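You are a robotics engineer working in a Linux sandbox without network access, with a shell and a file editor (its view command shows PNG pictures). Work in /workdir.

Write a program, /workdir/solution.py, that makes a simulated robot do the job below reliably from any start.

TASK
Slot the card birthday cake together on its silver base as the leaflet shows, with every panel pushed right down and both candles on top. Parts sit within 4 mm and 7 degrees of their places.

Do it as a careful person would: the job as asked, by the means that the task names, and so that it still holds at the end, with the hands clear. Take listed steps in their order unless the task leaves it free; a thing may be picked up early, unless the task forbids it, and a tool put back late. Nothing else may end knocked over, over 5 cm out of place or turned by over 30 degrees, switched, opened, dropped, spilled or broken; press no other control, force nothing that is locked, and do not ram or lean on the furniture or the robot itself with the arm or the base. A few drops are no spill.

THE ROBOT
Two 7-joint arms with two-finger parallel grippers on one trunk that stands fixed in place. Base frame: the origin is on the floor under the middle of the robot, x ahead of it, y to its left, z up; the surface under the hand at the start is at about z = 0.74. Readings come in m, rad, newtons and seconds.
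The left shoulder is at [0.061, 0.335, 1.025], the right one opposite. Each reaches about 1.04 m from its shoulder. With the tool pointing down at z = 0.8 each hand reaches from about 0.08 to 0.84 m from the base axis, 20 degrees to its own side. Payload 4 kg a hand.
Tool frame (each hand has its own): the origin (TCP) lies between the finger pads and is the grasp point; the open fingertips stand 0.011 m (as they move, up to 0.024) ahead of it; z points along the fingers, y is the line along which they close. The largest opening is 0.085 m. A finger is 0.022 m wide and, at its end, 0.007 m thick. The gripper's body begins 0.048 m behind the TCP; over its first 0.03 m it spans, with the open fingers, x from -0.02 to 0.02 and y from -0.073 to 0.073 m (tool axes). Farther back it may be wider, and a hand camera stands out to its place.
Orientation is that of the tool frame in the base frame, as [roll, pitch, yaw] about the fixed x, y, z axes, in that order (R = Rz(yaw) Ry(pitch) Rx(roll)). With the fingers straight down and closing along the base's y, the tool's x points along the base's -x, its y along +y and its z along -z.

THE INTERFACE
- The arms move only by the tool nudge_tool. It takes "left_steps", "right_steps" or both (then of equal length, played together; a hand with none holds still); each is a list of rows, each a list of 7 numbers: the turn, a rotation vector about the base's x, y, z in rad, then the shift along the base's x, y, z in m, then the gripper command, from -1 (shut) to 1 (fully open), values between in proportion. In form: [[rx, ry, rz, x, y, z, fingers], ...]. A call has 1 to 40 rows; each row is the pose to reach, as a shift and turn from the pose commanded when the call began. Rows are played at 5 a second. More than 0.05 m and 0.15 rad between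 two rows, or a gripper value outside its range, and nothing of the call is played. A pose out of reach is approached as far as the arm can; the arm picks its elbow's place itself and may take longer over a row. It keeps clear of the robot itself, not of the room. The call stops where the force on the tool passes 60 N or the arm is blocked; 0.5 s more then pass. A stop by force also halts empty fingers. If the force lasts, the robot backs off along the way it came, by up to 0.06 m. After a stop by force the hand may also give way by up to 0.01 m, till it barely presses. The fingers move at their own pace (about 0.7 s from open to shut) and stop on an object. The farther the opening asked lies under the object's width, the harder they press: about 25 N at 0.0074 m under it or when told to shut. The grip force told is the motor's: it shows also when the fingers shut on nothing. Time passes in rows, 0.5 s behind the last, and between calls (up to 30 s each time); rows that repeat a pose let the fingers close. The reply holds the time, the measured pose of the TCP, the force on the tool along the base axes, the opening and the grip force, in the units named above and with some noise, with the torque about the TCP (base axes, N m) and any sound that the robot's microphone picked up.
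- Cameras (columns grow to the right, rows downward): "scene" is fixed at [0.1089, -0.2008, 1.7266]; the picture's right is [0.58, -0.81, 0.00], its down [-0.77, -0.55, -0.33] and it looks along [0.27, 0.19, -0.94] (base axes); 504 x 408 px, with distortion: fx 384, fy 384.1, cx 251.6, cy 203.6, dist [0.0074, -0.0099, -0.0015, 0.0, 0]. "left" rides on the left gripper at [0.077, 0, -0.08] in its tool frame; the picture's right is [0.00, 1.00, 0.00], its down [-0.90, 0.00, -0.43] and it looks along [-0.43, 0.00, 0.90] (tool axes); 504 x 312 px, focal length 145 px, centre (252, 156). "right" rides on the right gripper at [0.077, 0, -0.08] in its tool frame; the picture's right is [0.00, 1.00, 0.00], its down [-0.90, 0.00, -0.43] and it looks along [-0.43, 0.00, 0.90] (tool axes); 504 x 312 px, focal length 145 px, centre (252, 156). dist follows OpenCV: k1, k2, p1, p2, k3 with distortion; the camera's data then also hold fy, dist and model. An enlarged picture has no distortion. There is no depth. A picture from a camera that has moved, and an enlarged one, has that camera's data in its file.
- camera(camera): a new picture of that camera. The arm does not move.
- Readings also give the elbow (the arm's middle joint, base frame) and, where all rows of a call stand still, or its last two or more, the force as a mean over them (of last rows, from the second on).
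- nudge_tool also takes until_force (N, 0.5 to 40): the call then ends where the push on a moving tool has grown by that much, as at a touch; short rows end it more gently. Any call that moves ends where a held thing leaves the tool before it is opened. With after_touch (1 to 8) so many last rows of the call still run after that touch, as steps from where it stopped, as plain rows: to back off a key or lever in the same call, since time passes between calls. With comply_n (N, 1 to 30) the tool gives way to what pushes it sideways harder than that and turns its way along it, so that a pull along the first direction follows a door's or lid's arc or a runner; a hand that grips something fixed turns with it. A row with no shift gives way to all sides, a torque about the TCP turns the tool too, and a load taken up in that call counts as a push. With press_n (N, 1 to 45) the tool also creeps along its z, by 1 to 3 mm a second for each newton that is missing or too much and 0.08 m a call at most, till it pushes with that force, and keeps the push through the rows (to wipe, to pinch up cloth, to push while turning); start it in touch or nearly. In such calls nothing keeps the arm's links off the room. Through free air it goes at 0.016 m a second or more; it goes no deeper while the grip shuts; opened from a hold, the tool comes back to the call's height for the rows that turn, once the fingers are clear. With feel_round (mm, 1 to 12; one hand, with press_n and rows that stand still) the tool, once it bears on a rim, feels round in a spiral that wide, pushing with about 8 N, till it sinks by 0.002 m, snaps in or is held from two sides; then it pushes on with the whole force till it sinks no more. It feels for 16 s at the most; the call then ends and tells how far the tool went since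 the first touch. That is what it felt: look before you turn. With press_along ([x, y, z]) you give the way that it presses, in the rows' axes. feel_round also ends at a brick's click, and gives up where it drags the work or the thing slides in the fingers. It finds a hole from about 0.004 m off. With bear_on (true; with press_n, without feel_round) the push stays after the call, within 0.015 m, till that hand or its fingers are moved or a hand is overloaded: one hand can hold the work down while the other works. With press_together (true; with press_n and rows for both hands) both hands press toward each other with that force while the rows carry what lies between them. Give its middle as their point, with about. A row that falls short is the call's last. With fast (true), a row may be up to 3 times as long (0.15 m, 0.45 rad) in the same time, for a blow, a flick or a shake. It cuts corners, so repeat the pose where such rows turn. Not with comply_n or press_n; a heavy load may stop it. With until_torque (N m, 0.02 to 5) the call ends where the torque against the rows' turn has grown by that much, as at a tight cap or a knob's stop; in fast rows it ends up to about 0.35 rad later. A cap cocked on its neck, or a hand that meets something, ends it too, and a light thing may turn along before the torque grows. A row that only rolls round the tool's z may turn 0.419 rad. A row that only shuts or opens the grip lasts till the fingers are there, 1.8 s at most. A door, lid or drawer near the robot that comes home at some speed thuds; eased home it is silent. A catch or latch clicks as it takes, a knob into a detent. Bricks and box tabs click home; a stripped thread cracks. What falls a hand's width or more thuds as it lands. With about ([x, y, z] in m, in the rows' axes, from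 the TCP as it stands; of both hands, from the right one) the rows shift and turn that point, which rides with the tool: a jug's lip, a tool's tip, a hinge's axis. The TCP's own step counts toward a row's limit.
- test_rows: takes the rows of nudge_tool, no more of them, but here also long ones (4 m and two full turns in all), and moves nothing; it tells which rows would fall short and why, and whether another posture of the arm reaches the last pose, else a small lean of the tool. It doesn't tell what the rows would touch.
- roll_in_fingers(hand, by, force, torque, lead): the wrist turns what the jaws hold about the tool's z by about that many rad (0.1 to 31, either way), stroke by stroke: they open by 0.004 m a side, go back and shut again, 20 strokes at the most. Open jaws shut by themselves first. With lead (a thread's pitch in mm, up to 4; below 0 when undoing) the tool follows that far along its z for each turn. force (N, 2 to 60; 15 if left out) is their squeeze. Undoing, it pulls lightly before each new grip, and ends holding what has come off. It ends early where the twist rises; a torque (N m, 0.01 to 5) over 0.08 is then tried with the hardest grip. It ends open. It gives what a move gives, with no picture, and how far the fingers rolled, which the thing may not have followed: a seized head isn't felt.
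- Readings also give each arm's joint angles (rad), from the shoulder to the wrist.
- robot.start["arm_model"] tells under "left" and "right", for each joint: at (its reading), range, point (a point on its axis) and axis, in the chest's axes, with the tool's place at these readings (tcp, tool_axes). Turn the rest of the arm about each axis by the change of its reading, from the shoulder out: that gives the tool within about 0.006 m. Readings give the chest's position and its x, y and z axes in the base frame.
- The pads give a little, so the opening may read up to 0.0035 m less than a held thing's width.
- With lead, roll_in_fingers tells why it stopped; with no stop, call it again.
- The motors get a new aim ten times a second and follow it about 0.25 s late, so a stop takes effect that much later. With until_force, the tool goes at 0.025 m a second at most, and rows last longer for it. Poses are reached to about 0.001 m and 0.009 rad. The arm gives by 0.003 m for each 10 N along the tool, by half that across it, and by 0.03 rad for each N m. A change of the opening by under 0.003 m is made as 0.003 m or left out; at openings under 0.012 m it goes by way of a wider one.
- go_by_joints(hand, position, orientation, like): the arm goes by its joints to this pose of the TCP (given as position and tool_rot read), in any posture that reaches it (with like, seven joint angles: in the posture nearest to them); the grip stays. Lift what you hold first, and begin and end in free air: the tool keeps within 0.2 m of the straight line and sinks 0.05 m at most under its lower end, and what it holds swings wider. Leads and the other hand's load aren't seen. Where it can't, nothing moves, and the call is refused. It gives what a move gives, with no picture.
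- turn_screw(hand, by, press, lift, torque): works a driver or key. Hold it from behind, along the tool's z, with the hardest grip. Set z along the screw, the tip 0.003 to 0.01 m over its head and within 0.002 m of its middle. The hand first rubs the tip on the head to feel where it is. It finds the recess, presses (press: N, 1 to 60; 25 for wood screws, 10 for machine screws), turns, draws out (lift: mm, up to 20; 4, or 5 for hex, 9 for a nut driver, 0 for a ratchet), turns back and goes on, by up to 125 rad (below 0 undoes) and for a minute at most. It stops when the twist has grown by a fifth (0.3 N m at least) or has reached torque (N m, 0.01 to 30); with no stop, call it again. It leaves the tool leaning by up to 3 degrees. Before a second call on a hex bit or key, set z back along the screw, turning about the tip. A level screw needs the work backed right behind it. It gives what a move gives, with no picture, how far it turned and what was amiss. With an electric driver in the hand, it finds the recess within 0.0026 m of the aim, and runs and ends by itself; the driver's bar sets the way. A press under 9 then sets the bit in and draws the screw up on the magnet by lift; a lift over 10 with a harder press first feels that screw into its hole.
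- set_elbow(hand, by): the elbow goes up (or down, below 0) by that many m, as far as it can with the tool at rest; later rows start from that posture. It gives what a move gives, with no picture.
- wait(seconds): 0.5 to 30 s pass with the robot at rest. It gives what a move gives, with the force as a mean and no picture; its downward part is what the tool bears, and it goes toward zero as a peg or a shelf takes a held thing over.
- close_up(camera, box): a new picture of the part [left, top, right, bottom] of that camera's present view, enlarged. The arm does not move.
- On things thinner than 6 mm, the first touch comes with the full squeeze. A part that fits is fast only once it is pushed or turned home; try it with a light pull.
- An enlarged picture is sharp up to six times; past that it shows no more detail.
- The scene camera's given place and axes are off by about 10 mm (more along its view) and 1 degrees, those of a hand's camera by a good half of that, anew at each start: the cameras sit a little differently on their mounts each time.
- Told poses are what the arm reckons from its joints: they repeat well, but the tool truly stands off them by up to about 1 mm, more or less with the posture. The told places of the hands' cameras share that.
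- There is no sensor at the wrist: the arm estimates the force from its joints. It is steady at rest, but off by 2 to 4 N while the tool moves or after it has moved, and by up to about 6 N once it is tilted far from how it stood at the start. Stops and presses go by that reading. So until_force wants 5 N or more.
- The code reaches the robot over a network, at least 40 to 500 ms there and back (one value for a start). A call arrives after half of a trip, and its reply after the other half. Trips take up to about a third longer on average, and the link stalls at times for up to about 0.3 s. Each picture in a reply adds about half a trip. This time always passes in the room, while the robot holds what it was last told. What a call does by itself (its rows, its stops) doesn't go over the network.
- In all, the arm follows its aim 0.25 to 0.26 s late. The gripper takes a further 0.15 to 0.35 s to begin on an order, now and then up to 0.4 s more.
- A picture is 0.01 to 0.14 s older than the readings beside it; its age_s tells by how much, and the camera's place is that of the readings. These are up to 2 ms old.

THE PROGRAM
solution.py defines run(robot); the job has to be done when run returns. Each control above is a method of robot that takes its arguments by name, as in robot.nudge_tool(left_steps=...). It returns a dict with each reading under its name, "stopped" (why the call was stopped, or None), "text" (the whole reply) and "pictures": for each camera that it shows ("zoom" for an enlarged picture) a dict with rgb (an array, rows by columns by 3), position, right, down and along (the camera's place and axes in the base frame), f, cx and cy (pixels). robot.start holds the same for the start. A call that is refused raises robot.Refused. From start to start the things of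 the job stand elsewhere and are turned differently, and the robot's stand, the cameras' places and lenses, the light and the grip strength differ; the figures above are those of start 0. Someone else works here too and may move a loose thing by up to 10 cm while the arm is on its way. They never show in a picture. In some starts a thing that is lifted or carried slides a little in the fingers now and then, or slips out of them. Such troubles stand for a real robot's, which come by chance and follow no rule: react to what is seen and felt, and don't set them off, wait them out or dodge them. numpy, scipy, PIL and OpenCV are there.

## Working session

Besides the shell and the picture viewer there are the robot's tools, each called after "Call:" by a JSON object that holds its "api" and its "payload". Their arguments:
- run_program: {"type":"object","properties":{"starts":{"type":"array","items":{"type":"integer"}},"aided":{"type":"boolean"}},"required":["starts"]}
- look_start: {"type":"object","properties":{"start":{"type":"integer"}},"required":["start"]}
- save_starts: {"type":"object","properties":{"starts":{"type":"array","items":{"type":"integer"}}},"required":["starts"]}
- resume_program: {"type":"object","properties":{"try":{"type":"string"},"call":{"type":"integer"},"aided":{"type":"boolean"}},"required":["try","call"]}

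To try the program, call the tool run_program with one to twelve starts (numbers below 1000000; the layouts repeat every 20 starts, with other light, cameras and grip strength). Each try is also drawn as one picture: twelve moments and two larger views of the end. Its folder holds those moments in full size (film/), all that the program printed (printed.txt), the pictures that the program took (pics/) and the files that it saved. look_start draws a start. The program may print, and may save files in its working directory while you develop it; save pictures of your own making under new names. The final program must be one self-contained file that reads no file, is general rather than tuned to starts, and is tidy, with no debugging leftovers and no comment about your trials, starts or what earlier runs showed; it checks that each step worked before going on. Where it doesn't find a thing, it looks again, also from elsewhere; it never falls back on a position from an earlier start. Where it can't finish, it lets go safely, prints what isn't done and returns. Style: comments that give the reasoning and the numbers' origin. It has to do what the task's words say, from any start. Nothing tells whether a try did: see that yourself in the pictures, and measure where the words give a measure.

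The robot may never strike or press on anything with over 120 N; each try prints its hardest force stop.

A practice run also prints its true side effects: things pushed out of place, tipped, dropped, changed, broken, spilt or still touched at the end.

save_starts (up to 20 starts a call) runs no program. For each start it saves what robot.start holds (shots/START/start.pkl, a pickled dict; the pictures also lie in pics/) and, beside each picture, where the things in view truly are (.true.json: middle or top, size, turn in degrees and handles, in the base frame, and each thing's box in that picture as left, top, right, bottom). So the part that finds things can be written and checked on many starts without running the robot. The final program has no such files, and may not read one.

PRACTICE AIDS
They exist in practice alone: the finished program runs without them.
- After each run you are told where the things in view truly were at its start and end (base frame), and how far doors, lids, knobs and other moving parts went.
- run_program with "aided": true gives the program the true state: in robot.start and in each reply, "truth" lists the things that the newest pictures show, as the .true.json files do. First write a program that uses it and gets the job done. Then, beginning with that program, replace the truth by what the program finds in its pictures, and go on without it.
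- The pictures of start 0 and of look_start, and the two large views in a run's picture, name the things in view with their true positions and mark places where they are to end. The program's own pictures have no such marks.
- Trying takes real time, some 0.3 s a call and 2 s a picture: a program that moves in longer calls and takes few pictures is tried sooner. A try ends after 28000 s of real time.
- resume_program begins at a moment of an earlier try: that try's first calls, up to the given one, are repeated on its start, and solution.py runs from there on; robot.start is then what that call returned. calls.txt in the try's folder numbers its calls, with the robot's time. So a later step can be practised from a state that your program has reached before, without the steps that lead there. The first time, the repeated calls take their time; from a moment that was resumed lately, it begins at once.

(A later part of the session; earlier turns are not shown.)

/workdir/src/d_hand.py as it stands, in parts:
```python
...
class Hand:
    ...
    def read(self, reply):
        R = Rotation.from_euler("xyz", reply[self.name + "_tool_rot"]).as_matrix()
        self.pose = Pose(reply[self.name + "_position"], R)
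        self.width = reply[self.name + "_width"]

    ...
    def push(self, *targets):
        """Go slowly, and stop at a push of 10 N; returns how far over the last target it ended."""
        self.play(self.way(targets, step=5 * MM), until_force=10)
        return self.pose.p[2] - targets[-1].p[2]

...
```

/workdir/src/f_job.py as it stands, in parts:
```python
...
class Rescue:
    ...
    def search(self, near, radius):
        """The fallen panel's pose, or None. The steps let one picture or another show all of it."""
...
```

```bash
cd /workdir && python - <<'E'
import re,glob,numpy as np
for d in sorted(glob.glob('runs/04[34]_start*')):
    L=open(d+'/log.txt').read().split('\n'); push=[]; moved=None; out=[]
    for l in L:
        if ' push short' in l: push.append(l.split()[4]+('!' if l.split()[-1]=='stop' else ''))
        m=re.search(r'track_base moved \[(.*?)\]',l)
        if m: moved=np.hypot(*eval(m.group(1)))
        if 'track_base None' in l: moved=None; push.append('LOST')
        m=re.search(r'#(\d+) shove (\w+) \[(.*?)\] -> \[(.*?)\] floor (\w+)',l)
        if m:
            a=np.array(eval(m.group(3))); b=np.array(eval(m.group(4)))
            if (m.group(5)=='True' and a[2]>755) or 'LOST' in push[-3:] or (moved or 0)>2.5: out.append('#%s z%.0f%s len %.0f %s moved %s'%(m.group(1),a[2],m.group(5)[0],np.linalg.norm(b-a[:2]),' '.join(push[-3:]),moved and round(moved)))
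        if 'match_fallen' in l: push=[]
    if out: print(d[5:],'; '.join(out))
E
```

```text
043_start11 #63 z762T len 75 3.3! -0.4 moved 7; #73 z762T len 72 3.4 -0.2 moved 0; #82 z762T len 121 -0.4 -0.0 moved 0; #107 z762T len 50 0.4 -0.2 moved 1
043_start5 #206 z762T len 98 0.4 0.2 moved 1; #214 z762T len 106 0.1 -0.4 moved 0; #223 z762T len 134 3.3! 0.0 moved 1; #232 z762T len 95 -0.2 -0.3 moved 1; #248 z762T len 82 3.4 -0.2 moved 0; #317 z750T len 105 0.3 LOST LOST moved None
044_start10 #180 z762T len 138 2.0 2.3 LOST moved 0
044_start14 #56 z762T len 138 3.8! 1.9 LOST moved 5; #95 z762T len 94 3.8! -0.3 moved 1; #202 z762T len 95 3.9! -0.7 moved 2; #210 z762T len 60 3.9 0.1 moved 1; #226 z762T len 46 3.8! -0.1 moved 1; #242 z762T len 49 3.9! 0.1 moved 1; #274 z762T len 11 3.8! -0.4 moved 1; #282 z762T len 11 -0.4 -0.0 moved 0; #314 z762T len 49 3.9 -0.3 moved 1; #330 z762T len 46 3.7 -0.4 moved 1; #338 z762T len 18 3.7! -0.3 moved 1; #378 z750T len 13 3.9 0.4 moved 4
044_start17 #274 z763T len 110 -0.0 -0.3 moved 1
```

```bash
cd /workdir && ls && wc -l src/*.py && cat build.sh && cat src/a_head.py
```

```text
build.sh
cases
dev
old
pics
runs
shots
solution.py
src
start0
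view
  205 src/a_head.py
  219 src/b_see.py
  258 src/c_parts.py
  136 src/d_hand.py
  172 src/e_push.py
  664 src/f_job.py
 1654 total
#!/bin/bash
# build.sh [dev]
cd /workdir
if [ "$1" = dev ]; then cat src/*.py dev/wrap.py > solution.py; else cat src/*.py > solution.py; fi
python -c "import ast;ast.parse(open('solution.py').read())" && wc -l solution.py
"""Slot the card birthday cake together on its silver base.

The leaflet's order: the five pink panels go into the base's slots, tallest first; the five
cream panels go crosswise into the pink ones; the two candles go on the tall pink panel.

The slots leave 0.3 mm a side, far less than the cameras are mounted to, so each hand's camera
is first calibrated on the base. Then, part by part, one hand finds and takes the part, the
other hand's camera measures how it lies in the fingers, and the first hand feels it into its
place and pushes it down till the height shows that it is home.

Lengths are in m and angles in rad. Sizes of the kit were measured in close-up pictures.
"""
import itertools
from contextlib import suppress
from dataclasses import dataclass
from functools import partial

import cv2
import numpy as np
from scipy import ndimage
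from scipy.optimize import least_squares
from scipy.spatial import cKDTree
from scipy.spatial.transform import Rotation

MM = 0.001
QUARTER = np.pi / 2
X, Y, Z = np.eye(3)


class Trouble(Exception):
    """A step did not work."""


class Slipped(Trouble):
    """The part is not in the fingers."""


# ---------------------------------------------------------------------------------- geometry

def length(vector):
    return np.linalg.norm(vector, axis=-1)


def turn(vector):
    return Rotation.from_rotvec(vector).as_matrix()


def turn_between(R_from, R_to):
    return Rotation.from_matrix(R_to @ R_from.T).as_rotvec()


class Pose:
    """A rigid frame: its origin p and its axes, the columns of R. Calling it maps points."""

    def __init__(self, p=(0, 0, 0), R=np.eye(3)):
        self.p, self.R = np.array(p, float), np.array(R, float)

    def __mul__(self, other):
        return Pose(self(other.p), self.R @ other.R)

    def __call__(self, points):
        return np.asarray(points) @ self.R.T + self.p

    def inverse(self):
        return Pose(-self.p @ self.R, self.R.T)

    def shifted(self, by):
        return Pose(self.p + by, self.R)

    def at_height(self, z):
        return self.shifted(Z * (z - self.p[2]))

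    def varied(self, change):
        """This frame shifted by change[:3] and turned by change[3:], both in its own axes."""
        return self * Pose(change[:3], turn(change[3:]))

    @property
    def yaw(self):
        return np.arctan2(self.R[1, 0], self.R[0, 0])


def upright(p, yaw=0.0):
    return Pose(p, turn(Z * yaw))


def nearest_yaw(yaw, wanted):
    """The parts look the same after half a turn: the equal yaw that is nearest to the wanted."""
    return yaw + np.pi * round((wanted - yaw) / np.pi)


def grid(centre, half, step):
    """A level square of points round the centre; its rows go along x, its columns along y."""
    count = round(half / step)
    ticks = np.arange(-count, count + 1) * step
    return np.asarray(centre) + ticks[:, None, None] * X + ticks[None, :, None] * Y


def flat(points):
    """Points seen from above, as complex numbers: multiplying turns them."""
    return points[..., 0] + 1j * points[..., 1]


def unflat(spots):
    return np.stack([spots.real, spots.imag, 0 * spots.real], axis=-1)


def corners(low, high):
    return np.array(list(itertools.product(*zip(low, high))))


# ----------------------------------------------------------------------------------- the kit
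# The base's frame lies in the middle of its top, with the slots along its y. A part's frame
# has x along the card and z up; it lies in the middle of the edge that the part stands on
# (a pink panel's tab reaches below it).

TABLE = 0.74
BOARD_THICKNESS = 10 * MM
BASE_RADIUS, BASE_THICKNESS = 85 * MM, 12 * MM
SLOTS = np.array([0, 30, -30, 58, -58]) * MM      # in the leaflet's order; slits lie alike
SLOT_LENGTH, SLOT_WIDTH = 50.8 * MM, 2.6 * MM
CARD = 2 * MM
TAB, TAB_WIDTH = 9 * MM, 50 * MM
HOLDER, HOLDER_DEPTH = 12 * MM, 22 * MM           # the blocks that the parts wait in

TIER_TOPS = np.array([34, 62, 88]) * MM
DOT_HEIGHTS = np.array([15.5, 43.5, 69.5]) * MM
DOT_RADIUS = 1.35 * MM
ICING = 8.5 * MM                                  # the printed band along each tier's top
# Width and number of printed dots of each tier, from the bottom up.
TALL = ((148 * MM, 14), (102 * MM, 10), (50 * MM, 5))
MEDIUM = ((135.3 * MM, 13), (82.5 * MM, 8))
LOW = ((91.9 * MM, 9),)

CANDLE_WIDTH, CANDLE_HEIGHT = 16 * MM, 54 * MM
CANDLE_BODY = 41 * MM                             # the teal part, under the flame
NOTCH_OFFSET, NOTCH_SEAT = 15 * MM, 73 * MM       # where a candle's foot ends on the tall pink
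NOTCH_CATCH = 7 * MM

# How far off a part may be, along the card and across it, and still find its way in (measured
# by trying: tabs and slits have slanted corners, but the base's slots have none).
PLAY = {"pink": (2 * MM, 0.6 * MM), "cream": (2.5 * MM, 1.3 * MM), "teal": (1.6 * MM, MM)}


@dataclass(eq=False)
class Part:
    name: str
    colour: str
    tiers: tuple
    width: float
    height: float
    tab: float
    place: Pose          # where it belongs, in the base's frame
    catch: float         # how far over that place it first meets its slot
    release: float       # how far over that place the fingers let go
    grip_along: float    # the fingers' place along the card
    grip_depth: float    # how far the fingertips reach down from its top

    def box(self, margin):
        """Corners of a box round the part, in its own frame."""
        half = self.width / 2 + margin
        return corners([-half, -margin, -self.tab - margin], [half, margin, self.height + margin])

    def holder(self):
        """Points all over the top of the block that it waits in."""
        points = grid(Z * (HOLDER - self.tab), 40 * MM, MM)
        return points[(abs(points[..., 0]) < self.width / 2 + 6 * MM)
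                      & (abs(points[..., 1]) < HOLDER_DEPTH / 2)]

    def outline(self):
        """Points round the part's edge, 2 mm apart; their mean is near its centre of mass."""
        widths = [width for width, _ in self.tiers] or [self.width]
        levels = [0, *TIER_TOPS[:len(widths) - 1], self.height]
        side = [(TAB_WIDTH / 2, 0, -self.tab), (TAB_WIDTH / 2, 0, 0)] if self.tab else []
        side += [(width / 2, 0, z) for k, width in enumerate(widths) for z in levels[k:k + 2]]
        ring = np.array(side + [(-x, y, z) for x, y, z in side[::-1]] + side[:1])
        return np.vstack([np.linspace(a, b, round(length(b - a) / (2 * MM)), endpoint=False)
                          for a, b in zip(ring, ring[1:])])


def leaflet():
    """The twelve parts in the order of the leaflet's steps.

    The fingers' knuckles begin 39 mm behind the tips and must stay over the next panel, which
    is up to 28 mm taller. So a panel is let go a little high, and then pushed down. A cream
    panel is held 15 mm off its middle, where the 22 mm wide fingers pass between two pink ones.
    A candle is held by its body, and let go just short of its seat: a push would bend the pink
    panel, which springs back and tips the candles.
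    """
    sizes = [("tall", TALL)] + 2 * [("medium", MEDIUM)] + 2 * [("low", LOW)]
    pinks, creams = [], []
    for (size, tiers), offset in zip(sizes, SLOTS):
        width, height = tiers[0][0], TIER_TOPS[len(tiers) - 1]
        pinks.append(Part(f"{size} pink panel", "pink", tiers, width, height, TAB,
                          upright(X * offset, QUARTER), catch=TAB, release=4 * MM,
                          grip_along=0, grip_depth=15 * MM))
        creams.append(Part(f"{size} cream panel", "cream", tiers, width, height, 0,
                           upright(Y * offset), catch=height, release=7 * MM,
                           grip_along=15 * MM, grip_depth=17 * MM))
    candles = [Part("candle", "teal", (), CANDLE_WIDTH, CANDLE_HEIGHT, 0,
                    upright([0, side * NOTCH_OFFSET, NOTCH_SEAT]), catch=NOTCH_CATCH,
                    release=1.5 * MM, grip_along=0, grip_depth=26 * MM)
               for side in (-1, 1)]
    return pinks + creams + candles
```

```bash
cd /workdir && cat src/f_job.py | head -520
```

```text
# ----------------------------------------------------------------------------------- the job
# Heights count from the base's top. The tallest things are the panels (0.088) and, at the very
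# end, the candles on them (0.127).

CARRY = 0.11              # a carried panel's lowest point
CARRY_CANDLE = 0.145
LOOK = 0.13               # the tool while it looks at a standing part
TRAVEL = 0.2              # the empty tool
HOVER = 0.23              # the same when going by the joints, which may sink by 0.05
OVERVIEW = 0.3


class Aim:
    """How likely a slot is to lie so far off where it was seen, along the card and across it.

    The cameras are good to about 1 mm. Most of that error is the same from one part to the
    next, so what the taps tell is kept for the next part of the kind.
    """
    STEP = 0.1 * MM

    def __init__(self, play):
        self.play = np.array(play)
        self.offsets = grid([0, 0, 0], 4 * MM, self.STEP)
        self.chance = np.exp(-(length(self.offsets) / MM) ** 2 / 2)

    def best(self):
        catches = ndimage.gaussian_filter(self.chance, 0.6 * self.play / self.STEP, mode="constant")
        return self.offsets[np.unravel_index(catches.argmax(), catches.shape)]

    def note(self, offset, went_in):
        fits = 0.9 * np.exp(-length((self.offsets - offset)[..., :2] / self.play) ** 4) + 0.02
        self.chance *= fits if went_in else 1 - fits
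        if went_in:
            self.chance = ndimage.gaussian_filter(self.chance, 0.5 * MM / self.STEP)


class Job:
    def __init__(self, robot):
        self.robot = robot
        self.hands = [Hand(robot, "left"), Hand(robot, "right")]    # the worker, the watcher
        self.base = None
        self.board = None         # points all over its top
        self.stands = {}          # each part's pose in its holder
        self.parts = leaflet()
        self.todo = list(self.parts)
        self.aims = {(hand, colour): Aim(PLAY[colour]) for hand in self.hands for colour in PLAY}

    @property
    def worker(self):
        return self.hands[0]

    @property
    def watcher(self):
        return self.hands[1]

    def over_base(self, x, y, z):
        return self.base.p + [x, y, z]

    def do(self):
        self.find_base()
        self.calibrate(self.worker)
        self.go_aside(self.worker)
        self.calibrate(self.watcher)
        self.take_stock()
        while self.todo:
            self.add(self.todo[0])
            self.todo.pop(0)
        self.stand_up([part for part in self.parts if not part.tiers])

    # ---- the base and the cameras

    def find_base(self):
        """Look for the base from beside the table's middle, then from nearer and farther."""
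        for x in (0.45, 0.35, 0.55):
            for hand in self.hands:
                hand.unwind([x, hand.side * 0.3, TABLE + 0.34])
            middle = [0.5, 0, TABLE + BOARD_THICKNESS + BASE_THICKNESS]
            scene = View(self.robot.camera(camera="scene")["pictures"]["scene"])
            spots = [spot_base(view, middle, 0.35) for view in [scene] + [h.look() for h in self.hands]]
            place, score = max(spots, key=lambda spot: spot[1])
            if score > DISC_SCORE:
                self.base = upright(place)
                return
        raise Trouble("the base is nowhere to be seen")

    def respot_base(self, hand):
        """Find the base anew in a whole picture: it is loose, and may have been moved."""
        place, score = spot_base(hand.look(), self.base.p, 0.15)
        if score > DISC_SCORE:
            self.base = Pose(place, self.base.R)

    def calibrate(self, hand):
        """Find how the hand's camera really sits, and the base with it.

        Three views half a turn apart in all swing the camera round the tool's axis, which
        shows where that axis is. A fourth, slanted one from aside fixes the heights.
        """
        for _ in range(3):
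            hand.move(pointing_down(self.over_base(0, 0, TRAVEL), hand.neutral))
            self.respot_base(hand)
            sightings = []
            for quarters in (1, 2, 3):
                hand.move(pointing_down(self.over_base(0, 0, 0.11), hand.side * quarters * QUARTER))
                seen, edges = empty_base_edges(hand.look(self.base(BASE_BOX * 1.1)), self.base)
                self.base = seen.at_height(self.base.p[2])
                sightings.append(edges)
            self.watch(hand)
            sightings.append(empty_base_edges(hand.look(self.base(BASE_BOX * 1.1)), self.base)[1])
            mount, base, misfit = fit_mount(sightings, self.base)
            # A view has 210 edge points; those of a good fit lie within about 0.15 mm.
            if min(len(edges.points) for edges in sightings) > 80 and np.mean(abs(misfit) < 0.5) > 0.85:
                hand.mount, self.base = mount, base
                return
        raise Trouble(f"the {hand.name} camera's views of the base do not agree")

    def go_high(self, hand, p):
        """Go up, and over to there in a plain posture."""
        if hand.aim.p[2] < self.base.p[2] + HOVER - 0.01:
            hand.move(hand.rise_to(self.base.p[2] + HOVER))
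        hand.unwind(p)

    def go_aside(self, hand, ahead=0.0, out=0.29):
        """Go high over the hand's half of the board, well clear of the other hand."""
        self.go_high(hand, self.over_base(ahead, hand.side * out, OVERVIEW))

    def watch(self, hand, swing=0.0):
        """Stand beside the base, looking across it with the fingers out of the picture."""
        beside = pointing_down([0, hand.side * 0.21, 0.23], hand.inward, lean=0.7)
        post = upright(self.base.p, hand.side * swing) * beside
        if length(hand.aim.p - post.p) > 0.015:
            hand.move(hand.rise_to(self.base.p[2] + TRAVEL), post, opening=WIDE)

    def see_base(self, slots=()):
        """Measure the base with the worker's camera, which shares the errors of its arm."""
        hand = self.worker
        base = track_base(hand.look(self.base(BASE_BOX)), self.base, slots)
        if base is None:
            self.respot_base(hand)
            base = track_base(hand.look(self.base(BASE_BOX)), self.base, slots)
        if base is None:
            raise Trouble("the base is not in view")
        self.base = base

    def see_slots(self):
        """Measure the base's turn too: from over its middle, all the empty slots are in view."""
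        hand = self.worker
        slots = np.array([part.place.p[0] for part in self.todo if part.colour == "pink"])
        if len(slots):
            over = pointing_down(self.over_base(0, 0, TRAVEL), self.seat(self.todo[0]).yaw)
            hand.move(hand.rise_to(over.p[2]), over)
            self.see_base(slots)

    # ---- finding and taking a part

    def overview(self, hand, ahead=0.0):
        """A picture of the hand's half of the board."""
        self.go_aside(hand, ahead)
        return hand.look(self.base.p + corners([-0.22, -hand.side * 0.1, 0], [0.2, hand.side * 0.45, 0]))

    def take_stock(self):
        """Note the board and where the parts wait, to steer a fallen panel past them."""
        views = [self.overview(hand) for hand in self.hands[::-1]]
        places = grid(self.base.p - Z * BASE_THICKNESS, 0.48, 1.5 * MM)
        self.board = np.vstack([places[board_area(view, places)] for view in views])
        for part in self.parts:
            for guess in (guess for view in views for guess in survey(view, self.base, part)):
                if all(length((guess.p - other.p)[:2]) > 0.025 for other in self.stands.values()):
                    self.stands[part] = guess
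                    break

    def find(self, part):
        """Where the part stands, or None; the hand on whose side that is becomes the worker."""
        emptied = [pose.p for other, pose in self.stands.items() if other not in self.todo]
        for ahead, swing in ((0, 0), (-0.06, 0.35), (0.04, -0.35)):
            for _ in self.hands:
                hand = self.worker
                guesses = survey(self.overview(hand, ahead), self.base, part)
                # An empty holder looks much like a small panel, so those come last.
                guesses.sort(key=lambda guess: any(length(guess.p - p) < 0.025 for p in emptied))
                for guess in guesses:
                    if hand.side * (guess.p[1] - self.base.p[1]) > -0.12:
                        pose = self.look_closely(part, guess, swing)
                        if pose:
                            return pose
                self.hands.reverse()
        return None

    def look_closely(self, part, guess, swing):
        """Look at the part's face, about 35 degrees from above, from beyond it."""
        hand = self.worker
        yaw = nearest_yaw(guess.yaw + QUARTER, hand.neutral) + swing
        for lean in np.linspace(0.3, 0, 7):       # upright enough to be within reach
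            spot = upright(guess.p, yaw)(-X * lean / 15)
            tool = pointing_down(spot, yaw, lean).at_height(self.base.p[2] + LOOK)
            if hand.reach(tool) < WRIST_FAR:
                break
        travel = self.base.p[2] + TRAVEL
        hand.move(hand.rise_to(travel), tool.at_height(travel), tool, opening=WIDE)
        return match_standing(hand.look(guess(part.box(15 * MM))), part, guess)

    def grip_pose(self, part, pose):
        """The tool's pose to take the part that stands there."""
        hand = self.worker

        def tool(along, lean):
            tips = [along, 0, part.height - part.grip_depth]
            return pose * pointing_down(tips, lean=lean) * Pose(-Z * FINGERTIP)

        if hand.reach(tool(part.grip_along, 0)) > WRIST_NEAR:
            return tool(part.grip_along, 0)
        # Too near the shoulder: take it towards the end (45 mm out clears the crossing panel
        # at 30 mm) and lean the wrist away along the card.
        away = np.sign((pose.p - hand.shoulder) @ pose.R[:, 0])
        along = away * min(45 * MM, part.width / 2) if part.tiers else 0
        for lean in np.linspace(0, 0.35, 15):
            if hand.reach(tool(along, -away * lean)) > WRIST_NEAR:
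                break
        return tool(along, -away * lean)

    def grip(self, part, pose):
        """Bring the open fingers down over the standing part, and shut them on its faces."""
        hand = self.worker
        if hand.push(self.grip_pose(part, pose)) < 3 * MM:
            hand.set_fingers(SHUT)
            if CARD / 2 < hand.width < 2 * CARD:
                hand.note_hold(hand.pose.inverse() * pose)
                return
        self.let_go()
        raise Slipped("the fingers missed it")

    def take(self, part, pose):
        """Take the part that stands there, while the watcher stands by."""
        hand = self.worker
        self.watch(self.watcher)
        pose = upright(pose.p, nearest_yaw(pose.yaw, hand.side * (2.5 if part.tiers else 1.5) * QUARTER))
        tool = self.grip_pose(part, pose)
        over = tool.at_height(self.base.p[2] + LOOK)
        hand.move(hand.rise_to(over.p[2]), over, tool.shifted(Z * (part.grip_depth + 10 * MM)),
                  opening=APPROACH)
        self.grip(part, pose)
        for twin, stand in list(self.stands.items()):     # it may have taken the other of two
            if part in self.stands and twin.name == part.name and length(stand.p - pose.p) < 0.025:
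                self.stands[twin], self.stands[part] = self.stands[part], stand

    def set_down(self, part):
        """Stand the held part on the board, with the fingers loosely round it; returns its pose."""
        hand = self.worker
        spot = upright(self.over_base(-0.02, hand.side * 0.15, part.tab - BASE_THICKNESS), hand.neutral)
        self.carry(part, spot)
        hand.move(self.holding_at(spot.shifted(Z * 0.03)))
        hand.push(self.holding_at(spot.shifted(-Z * 4 * MM)))
        hand.held = None
        hand.play([hand.pose])
        hand.set_fingers(12 * MM)
        return spot

    def regrip(self, part):
        """Take a fresh, straight grip on the held part."""
        self.inspect(part)
        self.grip(part, self.set_down(part))
        self.see_slots()

    def retrieve(self, part, near, radius):
        """Pick the part up if it lies fallen within the radius; False if it is not seen there."""
        if not part.tiers:
            return False
        rescue = Rescue(self, part)
        pose = rescue.search(near, radius)
        if pose:
            rescue.pick_up(pose)
            self.regrip(part)
        return bool(pose)

    # ---- putting it in

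    def holding_at(self, pose):
        """The tool's pose that brings the held part to this pose."""
        return pose * self.worker.held.inverse()

    def carry(self, part, pose):
        """Draw the held part straight up, gently at first, and bring it high over this pose."""
        hand = self.worker
        z = self.base.p[2] + (CARRY + part.tab if part.tiers else CARRY_CANDLE)
        now = hand.aim * hand.held
        way = [now.shifted(Z * 8 * MM), now.at_height(z), pose.at_height(z)]
        hand.move(*map(self.holding_at, way))

    def inspect(self, part):
        """Show the part's face to the watcher over the base, to see how it lies in the fingers."""
        hand = self.worker
        self.carry(part, upright(self.base.p, hand.neutral))
        for swing in (0, 0.25):
            self.watch(self.watcher, swing)
            guess = hand.pose * hand.held
            pose = match_held(self.watcher.look(guess(part.box(20 * MM))), part, guess)
            if pose:
                hand.note_hold(hand.pose.inverse() * pose)
                return

    def seat(self, part):
        """The part's place on the base, turned the way round that suits the wrist."""
        place = self.base * part.place
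        return upright(place.p, nearest_yaw(place.yaw, self.worker.side * 2.5 * QUARTER))

    def lower(self, part):
        """Tap with the held part till its slot takes it, and lower it; True if it is in.

        A tap asks for 4 mm more than the slot's mouth allows, which makes about 6 N. Heights
        are good to about 1 mm, so a part that bears 2 mm early has slid in the fingers.
        """
        hand, aim = self.worker, self.aims[self.worker, part.colour]
        for _ in range(5):
            offset = aim.best()
            over, tap, end = (self.holding_at(self.seat(part) * Pose(offset + Z * height))
                              for height in (part.catch + 3 * MM, part.catch - 4 * MM, part.release))
            over_mouth = hand.push(over, over, tap) - 4 * MM
            if over_mouth > 2 * MM:
                return False
            aim.note(offset, went_in=over_mouth < -2 * MM)
            if over_mouth < -2 * MM:
                # A cream panel's last crossing lies 17 mm over its seat.
                return hand.push(end) + part.release < 14 * MM
        return False

    def put_in(self, part):
        """Bring the held part into its place; True if it went in."""
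        for attempt in range(4):
            if attempt:
                self.inspect(part)
                self.see_slots()
            self.carry(part, self.seat(part))
            self.see_base()
            # However far it may have slid in the fingers, it hangs clear at this height.
            clear = part.catch + part.grip_depth + 3 * MM
            self.worker.move(self.holding_at(self.seat(part).shifted(Z * clear)))
            self.see_base()
            if self.lower(part):
                return True
        return False

    def let_go(self):
        """Take any push off, open just enough, and draw the fingers straight up."""
        hand = self.worker
        hand.held = None
        hand.play([hand.pose])
        hand.set_fingers(max(RELEASE, hand.opening))
        hand.move(hand.aim.shifted(Z * 0.035), step=0.02)

    def press_down(self, part):
        """Push on the panel's top edge with the shut fingertips; True if that edge is home.

        Touch tells a height to 0.6 mm and the cameras that of the base to 0.9 mm.
        """
        hand = self.worker
        tips = pointing_down([part.grip_along, 0, part.height])
        tool = self.seat(part) * tips * Pose(-Z * FINGERTIP)
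        over = tool.shifted(Z * 0.025)
        hand.move(over.at_height(max(over.p[2], hand.aim.p[2])), over, opening=SHUT)
        proud = hand.push(tool.shifted(-Z * 6 * MM)) - 6 * MM
        hand.move(over)
        return abs(proud) < 3 * MM

    def is_home(self, part):
        """Check the part just let go: a panel by pushing it down, a candle by sight."""
        if part.tiers:
            return self.press_down(part)
        self.watch(self.worker)
        return self.see_candle(part) is not None

    def add(self, part):
        """Put one part on the cake, and check that it is there."""
        lost = None               # where it got away
        for _ in range(8):
            try:
                if self.worker.held:
                    self.regrip(part)
                elif lost is None or not self.retrieve(part, lost, 0.19):
                    # Over its place it may have dropped right in.
                    if lost is not None and abs(flat(lost - self.seat(part).p)) < 0.06 \
                            and self.is_home(part):
                        return
                    self.see_slots()
                    pose = self.find(part)
                    if pose:
                        self.take(part, pose)
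                    elif not self.retrieve(part, self.base.p, 0.45):
                        raise Trouble(f"the {part.name} was not found")
                if self.put_in(part):
                    self.let_go()
                    if self.is_home(part):
                        return
                    lost = self.seat(part).p
            except Slipped:
                lost = self.worker.pose.p
        raise Trouble(f"the {part.name} would not go into its place")

    # ---- the candles

    def see_candle(self, part):
        """The pose of the candle on the cake, or None.

        From its own side, its lowest 25 mm show against the tall cream panel.
        """
        seat = self.base * part.place
        hand = max(self.hands, key=lambda hand: hand.side * part.place.p[1])
        for swing in (0, 0.25):
            self.watch(hand, swing)
            pose = match_candle(hand.look(seat(part.box(15 * MM))), seat, 0, 25 * MM,
                                [5 * MM, 0, 4 * MM, 0, 0.2, 0])
            if pose and abs(pose.p[2] - seat.p[2]) < 3.5 * MM:
                return pose
        return None

    def stand_up(self, candles):
        """See that the candles stand upright, and right those that lean.

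        A candle balances on the pink panel's edge within 3 degrees, or tips over to 9.
        """
        shifts = np.zeros(len(candles))
        for _ in range(8):
            poses = [self.see_candle(part) for part in candles]
            if not all(poses):
                raise Trouble("a candle is not in its place")
            leans = np.array([pose.R[:, 2] @ self.base.R[:, 0] for pose in poses])
            worst = abs(leans).argmax()
            if abs(leans[worst]) < np.radians(4.5):
                return
            self.cage(candles[worst], shifts[worst])
            self.watch(self.worker)
            shifts[worst] -= np.sign(leans[worst]) * MM
        raise Trouble("a candle leans")

    def cage(self, part, shift):
        """Bring the fingers up to both edges of a candle, 1.5 mm short of squeezing it."""
        hand = self.worker
        tips = (self.base * part.place)([shift, 0, CANDLE_BODY - 8 * MM])
        tool = pointing_down(tips + Z * FINGERTIP, self.base.yaw + hand.inward)
        hand.move(tool.at_height(self.base.p[2] + TRAVEL), tool.shifted(Z * 0.03), opening=40 * MM)
        if hand.push(tool) < 3 * MM:
            hand.set_fingers(CANDLE_WIDTH + 1.5 * MM)
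            hand.set_fingers(30 * MM)
        self.let_go()

    def finish(self):
        """Take both hands clear. What one still holds is first set down, on a free spot."""
        for hand in self.hands:
            with suppress(Trouble, self.robot.Refused):
                self.go_aside(hand)


class Rescue:
    """Gets a fallen panel back into the fingers.

    A flat card cannot be pinched off the board. So it is pushed to the board's edge till its top
    overhangs, and there a finger goes under it.
    """
    LEAN = np.radians(55)         # of the scooping tool; any more, and its body meets the table
    GAP = 13 * MM                 # lets the upper finger pass over the card

    def __init__(self, job, part):
        self.job, self.part, self.hand = job, part, None
        self.clutter = self.chart()

    def chart(self):
        """The map of the board, the base, the holders and the other parts."""
        job = self.job
        disc = grid(job.base.p, BASE_RADIUS, MM)
        things = [disc[length(disc - job.base.p) < BASE_RADIUS]]
        for other, stand in job.stands.items():
            things.append(stand(other.holder()))
            if other is not self.part:
                things.append((stand if other in job.todo else job.seat(other))(other.outline()))
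        return Clutter(job.board, things)

    def use(self, hand):
        """Make this hand the worker. It may need the other's side, so the other goes far out."""
        job = self.job
        if hand is not self.hand:
            job.hands.sort(key=lambda other: other is not hand)
            job.go_aside(job.watcher, 0.56 - job.base.p[0], 0.4)
            self.hand = hand

    def reaching(self, *tools):
        """The hand that reaches all these poses, the nearer one if both do, or None."""
        for hand in sorted(self.job.hands, key=lambda hand: hand.reach(tools[0])):
            if all(WRIST_NEAR < hand.reach(tool) < WRIST_FAR for tool in tools):
                return hand
        return None

    def middle(self, pose):
        return pose(self.part.outline()).mean(axis=0)

    def look(self, spot, aside=0.0):
        """Look at the spot from above; the panel's pose if it lies within about 0.04 m, or None."""
        job = self.job
        self.use(max(job.hands, key=lambda hand: hand.side * spot[1]))
        over = pointing_down(spot + aside, self.hand.neutral) * Pose(-self.hand.camera.p)
        try:
            job.go_high(self.hand, over.at_height(job.base.p[2] + HOVER).p)
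        except job.robot.Refused:                 # too near the trunk
            return None
        box = np.r_[spot[:2], self.clutter.board] + corners([-0.11, -0.11, 0], [0.11, 0.11, 0])
        return match_fallen(self.hand.look(box), self.part, self.clutter)

    def confirm(self, pose, seen_from):
        """The pose as a second look across the panel finds it, or None if that disagrees.

        A single row of dots also matches stretches of other panels, but not alike from two sides.
        """
        middle, across = self.middle(pose), np.cross(Z, pose.R[:, 0])
        for aside in (0.09, -0.09, 0):
            if abs((seen_from - middle) @ across - aside) > 0.05:
                again = self.look(middle, aside * across)
                if again and length(self.middle(again) - middle) < 8 * MM \
                        and again.R[:, 2] @ pose.R[:, 2] > np.cos(0.4):
                    return again
        return None

    def in_place(self, pose):
        """Whether this is the panel or its twin, standing in a holder or on the cake."""
```

```bash
cd /workdir && sed -n 520,700p src/f_job.py; cat src/e_push.py
```

```text
        """Whether this is the panel or its twin, standing in a holder or on the cake."""
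        job = self.job
        twins = [other for other in job.stands if other.name == self.part.name]
        return any(length(pose.p - place.p) < 8 * MM and pose.R[2, 2] > np.cos(0.15)
                   for twin in twins for place in (job.stands[twin], job.seat(twin)))

    def search(self, near, radius):
        """The fallen panel's pose, or None. The steps let one picture or another show all of it."""
        spots = near + grid([0, 0, 0], radius, 0.06).reshape(-1, 3) * [1, 1.5, 1]
        spots = spots[(length(spots - near) < radius) & (self.clutter.height(spots, 0.02) >= self.clutter.board)]
        for spot in sorted(spots, key=lambda spot: length(spot - near)):
            pose = self.look(spot)
            if pose and len(self.part.tiers) == 1:
                pose = self.confirm(pose, spot)
            if pose and not self.in_place(pose):
                return pose
        return None

    def options(self, pose, berth):
        """What can be tried: its cost, where the fingers go, where the panel goes, and the act."""
        middle, grip = self.middle(pose), berth.grip(self.part, pose)
        if grip is not None:
            yield -0.06, grip, middle, partial(self.scoop, berth, pose, grip)
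        for tool, held in plan_pinches(self.part, pose, self.clutter):
            if self.reaching(tool):
                yield -0.06, tool.p, middle, partial(self.pinch, tool, held)
        for push in plan_pushes(self.part, pose, self.clutter, berth):
            if self.reaching(push.start, push.end):
                yield push.cost, push.start.p, push.goal, partial(self.shove, push)

    def pick_up(self, pose):
        """Take the panel where it leans, or push it to its berth, looking after each try."""
        job, ends = self.job, np.outer([0, self.part.height], Z)
        berth = Berth(job.board, job.base, 1 if self.middle(pose)[1] > job.base.p[1] else -1)
        duds = []                 # where the fingers went since the panel last moved

        def doubt(option):
            return option[0] + 0.05 * sum(length(option[1] - dud) < 0.015 for dud in duds)

        for _ in range(40):
            options = list(self.options(pose, berth))
            if not options:
                break
            _, spot, goal, act = min(options, key=doubt)
            with suppress(Trouble):
                act()
            if self.hand.held:
                return
            before, pose = pose, self.search(goal, 0.19)
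            if pose is None:
                raise Slipped("it is out of sight")
            duds = [] if length(pose(ends) - before(ends)).max() > 4 * MM else duds + [spot]
        raise Trouble(f"the fallen {self.part.name} could not be picked up")

    def lift(self, held, *way):
        """Shut the fingers and lift the panel, gently while it swings in; then go this way."""
        hand = self.hand
        hand.set_fingers(SHUT)
        hand.note_hold(held if held.R[1, 1] > 0 else held * upright([0, 0, 0], np.pi))
        top = hand.aim.shifted(Z * 0.1)
        with suppress(Slipped):
            hand.move(top, step=5 * MM)
        hand.move(top, *way)

    def over_gap(self, tool):
        """The tool, turned as it is, high over a place that is always within reach."""
        return Pose(self.job.over_base(0, self.hand.side * 0.15, HOVER), tool.R)

    def pinch(self, tool, held):
        """Bring the open fingers round the top edge of a leaning panel, and take it."""
        self.use(self.reaching(tool))
        hand, near = self.hand, tool * Pose(-Z * 0.03)
        over = near.at_height(self.job.base.p[2] + LOOK + 0.02)
        high = self.over_gap(pointing_down(tool.p, tool.yaw + np.pi))
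        self.job.go_aside(hand)
        hand.move(high, over, opening=APPROACH)
        hand.push(near, tool)
        if length(hand.pose.p - tool.p) < 4 * MM:
            self.lift(held, high)
        else:
            hand.move(hand.aim * Pose(-Z * 0.02), over, high)

    def shove(self, push):
        """Come down behind the panel and push it.

        The tips ride up on a flat card unless they run right on the floor, so that is felt first.
        They may rub on the board, but would drag the loose base or a holder along.
        """
        job = self.job
        self.use(self.reaching(push.start, push.end))
        hand, z, clear = self.hand, push.start.p[2], job.base.p[2] + LOOK
        job.go_aside(hand)
        hand.move(self.over_gap(push.start), push.start.at_height(clear), opening=SHUT)
        feel = 4 * MM if push.on_floor else 0
        over = hand.push(push.start.shifted(-Z * feel))
        if over < feel + 3 * MM:                  # else it came down on something
            if push.on_floor and over > MM:
                loose = z - FINGERTIP > self.clutter.board + MM
                z = hand.pose.p[2] + (0.5 if loose else -0.3) * MM
            hand.push(push.start.at_height(z), push.start.at_height(z), push.end.at_height(z))
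        back = push.start.p - push.end.p
        off = hand.aim.shifted(back / length(back) * 3 * MM + Z * MM)
        hand.move(off, off.shifted(Z * 0.02), off.at_height(clear), self.over_gap(off))
        job.see_base()                            # the panel may have pushed it along
        self.clutter = self.chart()

    def scoop(self, berth, pose, grip):
        """Slide the lower finger along the table, under the top edge; shut, and lift.

        The hand of that side reaches round from the middle, with its camera towards the robot.
        It leans in full only low down; higher up, the wrist would bend past its stop.
        """
        job = self.job
        self.use(max(job.hands, key=lambda hand: hand.side * berth.side))
        hand, side, board = self.hand, berth.side, self.clutter.board

        def tool(ahead, z, lean=self.LEAN, gap=self.GAP):
            """The pose that has the lower fingertip so far past the top edge, at that height."""
            tip = [grip[0], grip[1] + side * ahead, z]
            R = turn(-Z * side * berth.OUTWARD) @ turn(X * side * lean) @ pointing_down(tip).R
            return Pose(tip, R) * Pose([0, side * gap / 2, -FINGERTIP])

        way = [pointing_down(job.over_base(-0.1, side * 0.15, HOVER), side * QUARTER),
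               tool(0, board + 0.18, lean=0.35), tool(0, board + 0.08)]
        job.go_aside(hand)
        hand.move(*way, tool(-0.01, board + 0.02), opening=self.GAP)
        # Its back meets the table when the fingertip is 5 mm under the board's top.
        z = board - 3.5 * MM
        if hand.push(tool(-0.01, z)) > 2 * MM:
            hand.move(*way[::-1])
            return
        hand.move(tool(-0.01, z), tool(0.01, z), step=3 * MM)
        # Lifted, the card swings into the pads' plane, held by its top 8 mm.
        self.lift(tool(8 * MM, grip[2], QUARTER, 0).inverse() * pose, *way[1::-1])


def run(robot):
    job = Job(robot)
    try:
        job.do()
        print("The cake is built.")
    except (Trouble, robot.Refused) as trouble:
        print(f"Stopped: {trouble}.")
        print("Not done: " + ", ".join(part.name for part in job.todo))
    job.finish()
# ------------------------------------------------------------------- pushing a fallen panel

# Boxes round the shut gripper and its camera, in mm: from and to along the tool's x, half the
# size along its y, and the height over the fingertips at which each begins.
GRIPPER = [(-11, 11, 11, 0), (-13, 13, 32, 38), (-17, 17, 45, 49), (-25, 25, 60, 68), (25, 100, 25, 85)]
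FINGER_X, FINGER_Y = 11 * MM, 7 * MM              # half the size of the shut tips


def hull(boxes):
    """Points all over the boxes' undersides, in the tool's axes from the fingertips."""
    return np.array([(x, y, -z) for low, high, half, z in boxes
                     for x in np.linspace(low, high, (high - low) // 6 + 2)
                     for y in np.linspace(-half, half, half // 3 + 2)]) * MM


class Clutter:
    """A map of how high things are on the table, made of points on them."""
    STEP, HALF = 2 * MM, 0.6

    def __init__(self, board, things):
        self.board = board[0, 2]
        self.corner = flat(board).mean() - self.HALF * (1 + 1j)
        self.heights = np.full([round(2 * self.HALF / self.STEP)] * 2, self.board - BOARD_THICKNESS)
        points = np.vstack([board, *things])
        np.maximum.at(self.heights, self.cells(flat(points)), points[:, 2])
        self.heights = ndimage.grey_closing(self.heights, 2)
        on_board = self.heights > self.board - MM
        # The leaflet stands somewhere behind the board, and leans back by 0.19 over 0.26.
        behind = self.corner.real + self.STEP * np.arange(len(self.heights)) - board[:, 0].max()
        self.heights += (behind[:, None] - 20 * MM).clip(0) * 0.26 / 0.19
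        self.inside, self.room = (ndimage.distance_transform_edt(free, self.STEP) for free in
                                  (on_board, self.heights < self.board + MM))

    def cells(self, spots):
        spots = (spots - self.corner) / self.STEP + (0.5 + 0.5j)
        return tuple(part.astype(int).clip(0, len(self.heights) - 1) for part in (spots.real, spots.imag))

    def height(self, points, margin=0.0):
        """The greatest height within the margin round each point."""
        widened = ndimage.maximum_filter(self.heights, 2 * round(margin / self.STEP) + 1)
        return widened[self.cells(flat(points))]

    def floor(self, tips, yaw, boxes):
        """How low the fingertips may go at these spots for these boxes to stay 2 mm clear."""
        points = pointing_down([0, 0, 0], yaw)(hull(boxes)) + unflat(tips)[..., None, :]
        return (self.height(points, 2 * MM) - points[..., 2]).max(axis=-1)


class Berth:
    """Where and how a fallen panel has to lie to be scooped up.

    It lies along the board's near edge, in the gap between the candles' and the panels' holders,
    with one end overhanging. Its top points to the middle and a little outward, which brings
    part of the top tier past the edge while the centre of mass is still on the board.
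    """
    OUTWARD = 0.22

    def __init__(self, board, base, side):
        self.side, self.y = side, base.p[1] + side * 0.157
        self.edge = board[abs(board[:, 1] - self.y) < 0.01, 0].min()
        self.up = -side * 1j * np.exp(-side * 1j * self.OUTWARD)

    def cost(self, middle, up):
        """How far a panel is from here, in m. It is turned in the gap, while well on the board."""
        askew, aside = abs(np.angle(up / self.up)), abs(middle.imag - self.y)
        inside = middle.real - self.edge - 11 * MM
        return (0.06 * askew * (1 - ramp(aside, 0.04, 0.1)) + 0.2 * ramp(aside, 0.04, 0.1)
                + (aside - 5 * MM).clip(0) + 0.5 * inside
                + 1.2 * (0.06 * ramp(askew, 0.2, 0.7) - inside).clip(0) + (inside - 0.2).clip(0))

    def grip(self, part, pose):
        """The point of the top edge that is a finger's width past the board, or None."""
        top, along = pose(Z * part.height), pose.R[:, 0]
        if abs(np.angle(flat(pose.R[:, 2]) / self.up)) > 0.25:
            return None
        offset = (self.edge - FINGER_X - 7 * MM - top[0]) / along[0]
        near = abs(pose(part.outline())[:, 1].mean() - self.y) < 0.03
        return top + along * offset if near and abs(offset) < part.tiers[-1][0] / 2 - 3 * MM else None


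@dataclass
class Push:
    cost: float
    start: Pose          # of the tool
    end: Pose
    on_floor: bool       # the tips have to run on what the panel lies on
    goal: np.ndarray     # where the panel's middle should end


def plan_pinches(part, pose, clutter):
    """Free tool poses round the top edge of a leaning panel, each with the panel's place in it.

    The tool may stand up to 35 degrees steeper than the panel, which swings into line as it is
    lifted. The open fingers take 11 mm more room on each side.
    """
    pose = pose * upright([0, 0, 0], 0 if pose.R[0, 0] < 0 else np.pi)
    boxes = [(low, high, half + 11, z) for low, high, half, z in GRIPPER]
    swept = np.vstack([hull(boxes) - Z * back for back in (0, 0.015, 0.03)])
    end = part.tiers[-1][0] / 2 - FINGER_X
    for steeper, along in itertools.product((0, 0.2, 0.4, 0.6), (0, end, -end)):
        square = pointing_down([along, 0, part.height - 12 * MM])
        tips = pose * square * Pose(R=turn(X * steeper * np.sign(pose.R[2, 1])))
        points = tips(swept)
        if -tips.R[2, 2] > np.cos(0.5) and (points[:, 2] > clutter.height(points, 4 * MM)).all():
            back = Pose(-Z * FINGERTIP)
            yield tips * back, (square * back).inverse()


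def plan_pushes(part, pose, clutter, berth):
    """Straight pushes with the shut fingers that nothing is in the way of, each at its best length.

    The fingers come about square to the card's edges, in lanes 4 mm apart. Only their narrow
    sides push a card on the floor, as their rounded backs would climb on it. A push d at r from the centre of mass turns
    a sliding card by (r x d) / (r^2 + its mean squared radius).
    """
    rim = pose(part.outline())[::2]
    middle, up = flat(rim).mean(), flat(pose.R[:, 2])
    ring, step = flat(rim) - middle, 2 * MM
    spread = np.mean(abs(ring) ** 2)
    crowded = clutter.height(rim, 4 * MM) > rim[:, 2] + 5 * MM      # touches something already
    least_inside = clutter.inside[clutter.cells(middle)] - step
    pushes = []
    angles = np.angle(up) + np.add.outer(np.arange(4) * QUARTER, [-0.25, 0, 0.25]).ravel()
    for angle, backs in itertools.product(angles, (False, True)):
        way, yaw = np.exp(1j * angle), nearest_yaw(angle + backs * QUARTER, np.pi)
        front, half = (FINGER_Y + 3 * MM, FINGER_X) if backs else (FINGER_X, FINGER_Y)
        # From here on, the way is the real axis. The fingers come down 8 mm behind the panel.
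        edges = ring / way
        lanes = np.arange(edges.imag.min() + 2 * MM, edges.imag.max(), 4 * MM)
        each = np.arange(len(lanes))
        behind, *flanks = (np.where(abs(edges.imag - lanes[:, None] - aside) < band, edges.real, 1)
                           for aside, band in ((0, half + 4 * MM), (-8 * MM, 2 * MM), (8 * MM, 2 * MM)))
        first = behind.argmin(axis=1)
        # They slide off a corner unless the edge runs on to both sides.
        glancing = np.min(flanks, axis=2).max(axis=0) > edges.real[first] + 8 * MM
        tips = edges.real[first] - front - 8 * MM + 1j * lanes + step * np.arange(70)[:, None]
        levels = np.maximum.accumulate(clutter.floor(middle + tips * way, yaw, GRIPPER))
        ground = clutter.floor(middle + tips[0] * way, yaw, GRIPPER[:1])
        on_ground = (levels == ground) & (ground < clutter.board + HOLDER + MM)
        edge = rim[first, 2] - levels             # how far up the fingers it is met
        free = (edge < 35 * MM) & (edge > np.where(on_ground, -3 * MM, 8 * MM))

        shift, spin, costs, goals = np.zeros(len(lanes), complex), np.ones(len(lanes), complex), [], []
        for k, tip in enumerate(tips):
            arms = edges * spin[:, None]
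            ahead = arms + (shift - tip)[:, None]
            depth = np.where(abs(ahead.imag) < half, front - ahead.real, 0)
            arm, depth = arms[each, depth.argmax(axis=1)], depth.max(axis=1).clip(0, 2 * step)
            turned = -arm.imag * depth / (spread + abs(arm) ** 2)
            shift, spin = shift + depth - 1j * turned * arm, spin * np.exp(1j * turned)
            centre = middle + shift * way
            cells = clutter.cells(centre[:, None] + ring * spin[:, None])
            bumps = ((clutter.heights[cells] > rim[:, 2] + 5 * MM) & ~crowded).any(axis=1)
            # The longer the push, the less sure its end: keep farther from the board's edges.
            topples = clutter.inside[clutter.cells(centre)] < np.minimum(
                least_inside, 6 * MM + 0.15 * abs(shift))
            free[k:] &= ~bumps & ~topples & (abs(np.angle(spin)) < 0.9)
            cramped = 1 - ramp(clutter.room[cells], 0, 20 * MM).mean(axis=1)
            costs.append(berth.cost(centre, up * spin) + 0.1 * cramped + 0.05 * k * step)
            goals.append(centre)
            free[k] &= abs(shift) > 2 * MM
        on_floor = edge <= 8 * MM
        costs = np.where(free, costs, np.inf) + 0.1 * (glancing | on_floor & backs)
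        for lane, k in enumerate(costs.argmin(axis=0)):
            if free[k, lane]:
                z = levels[k, lane] + FINGERTIP + (0 if on_floor[k, lane] else 3 * MM)
                start, end = (pointing_down(unflat(spot) + Z * z, yaw)
                              for spot in middle + tips[[0, k], lane] * way)
                pushes.append(Push(costs[k, lane], start, end, on_floor[k, lane], unflat(goals[k][lane])))
    return pushes
```

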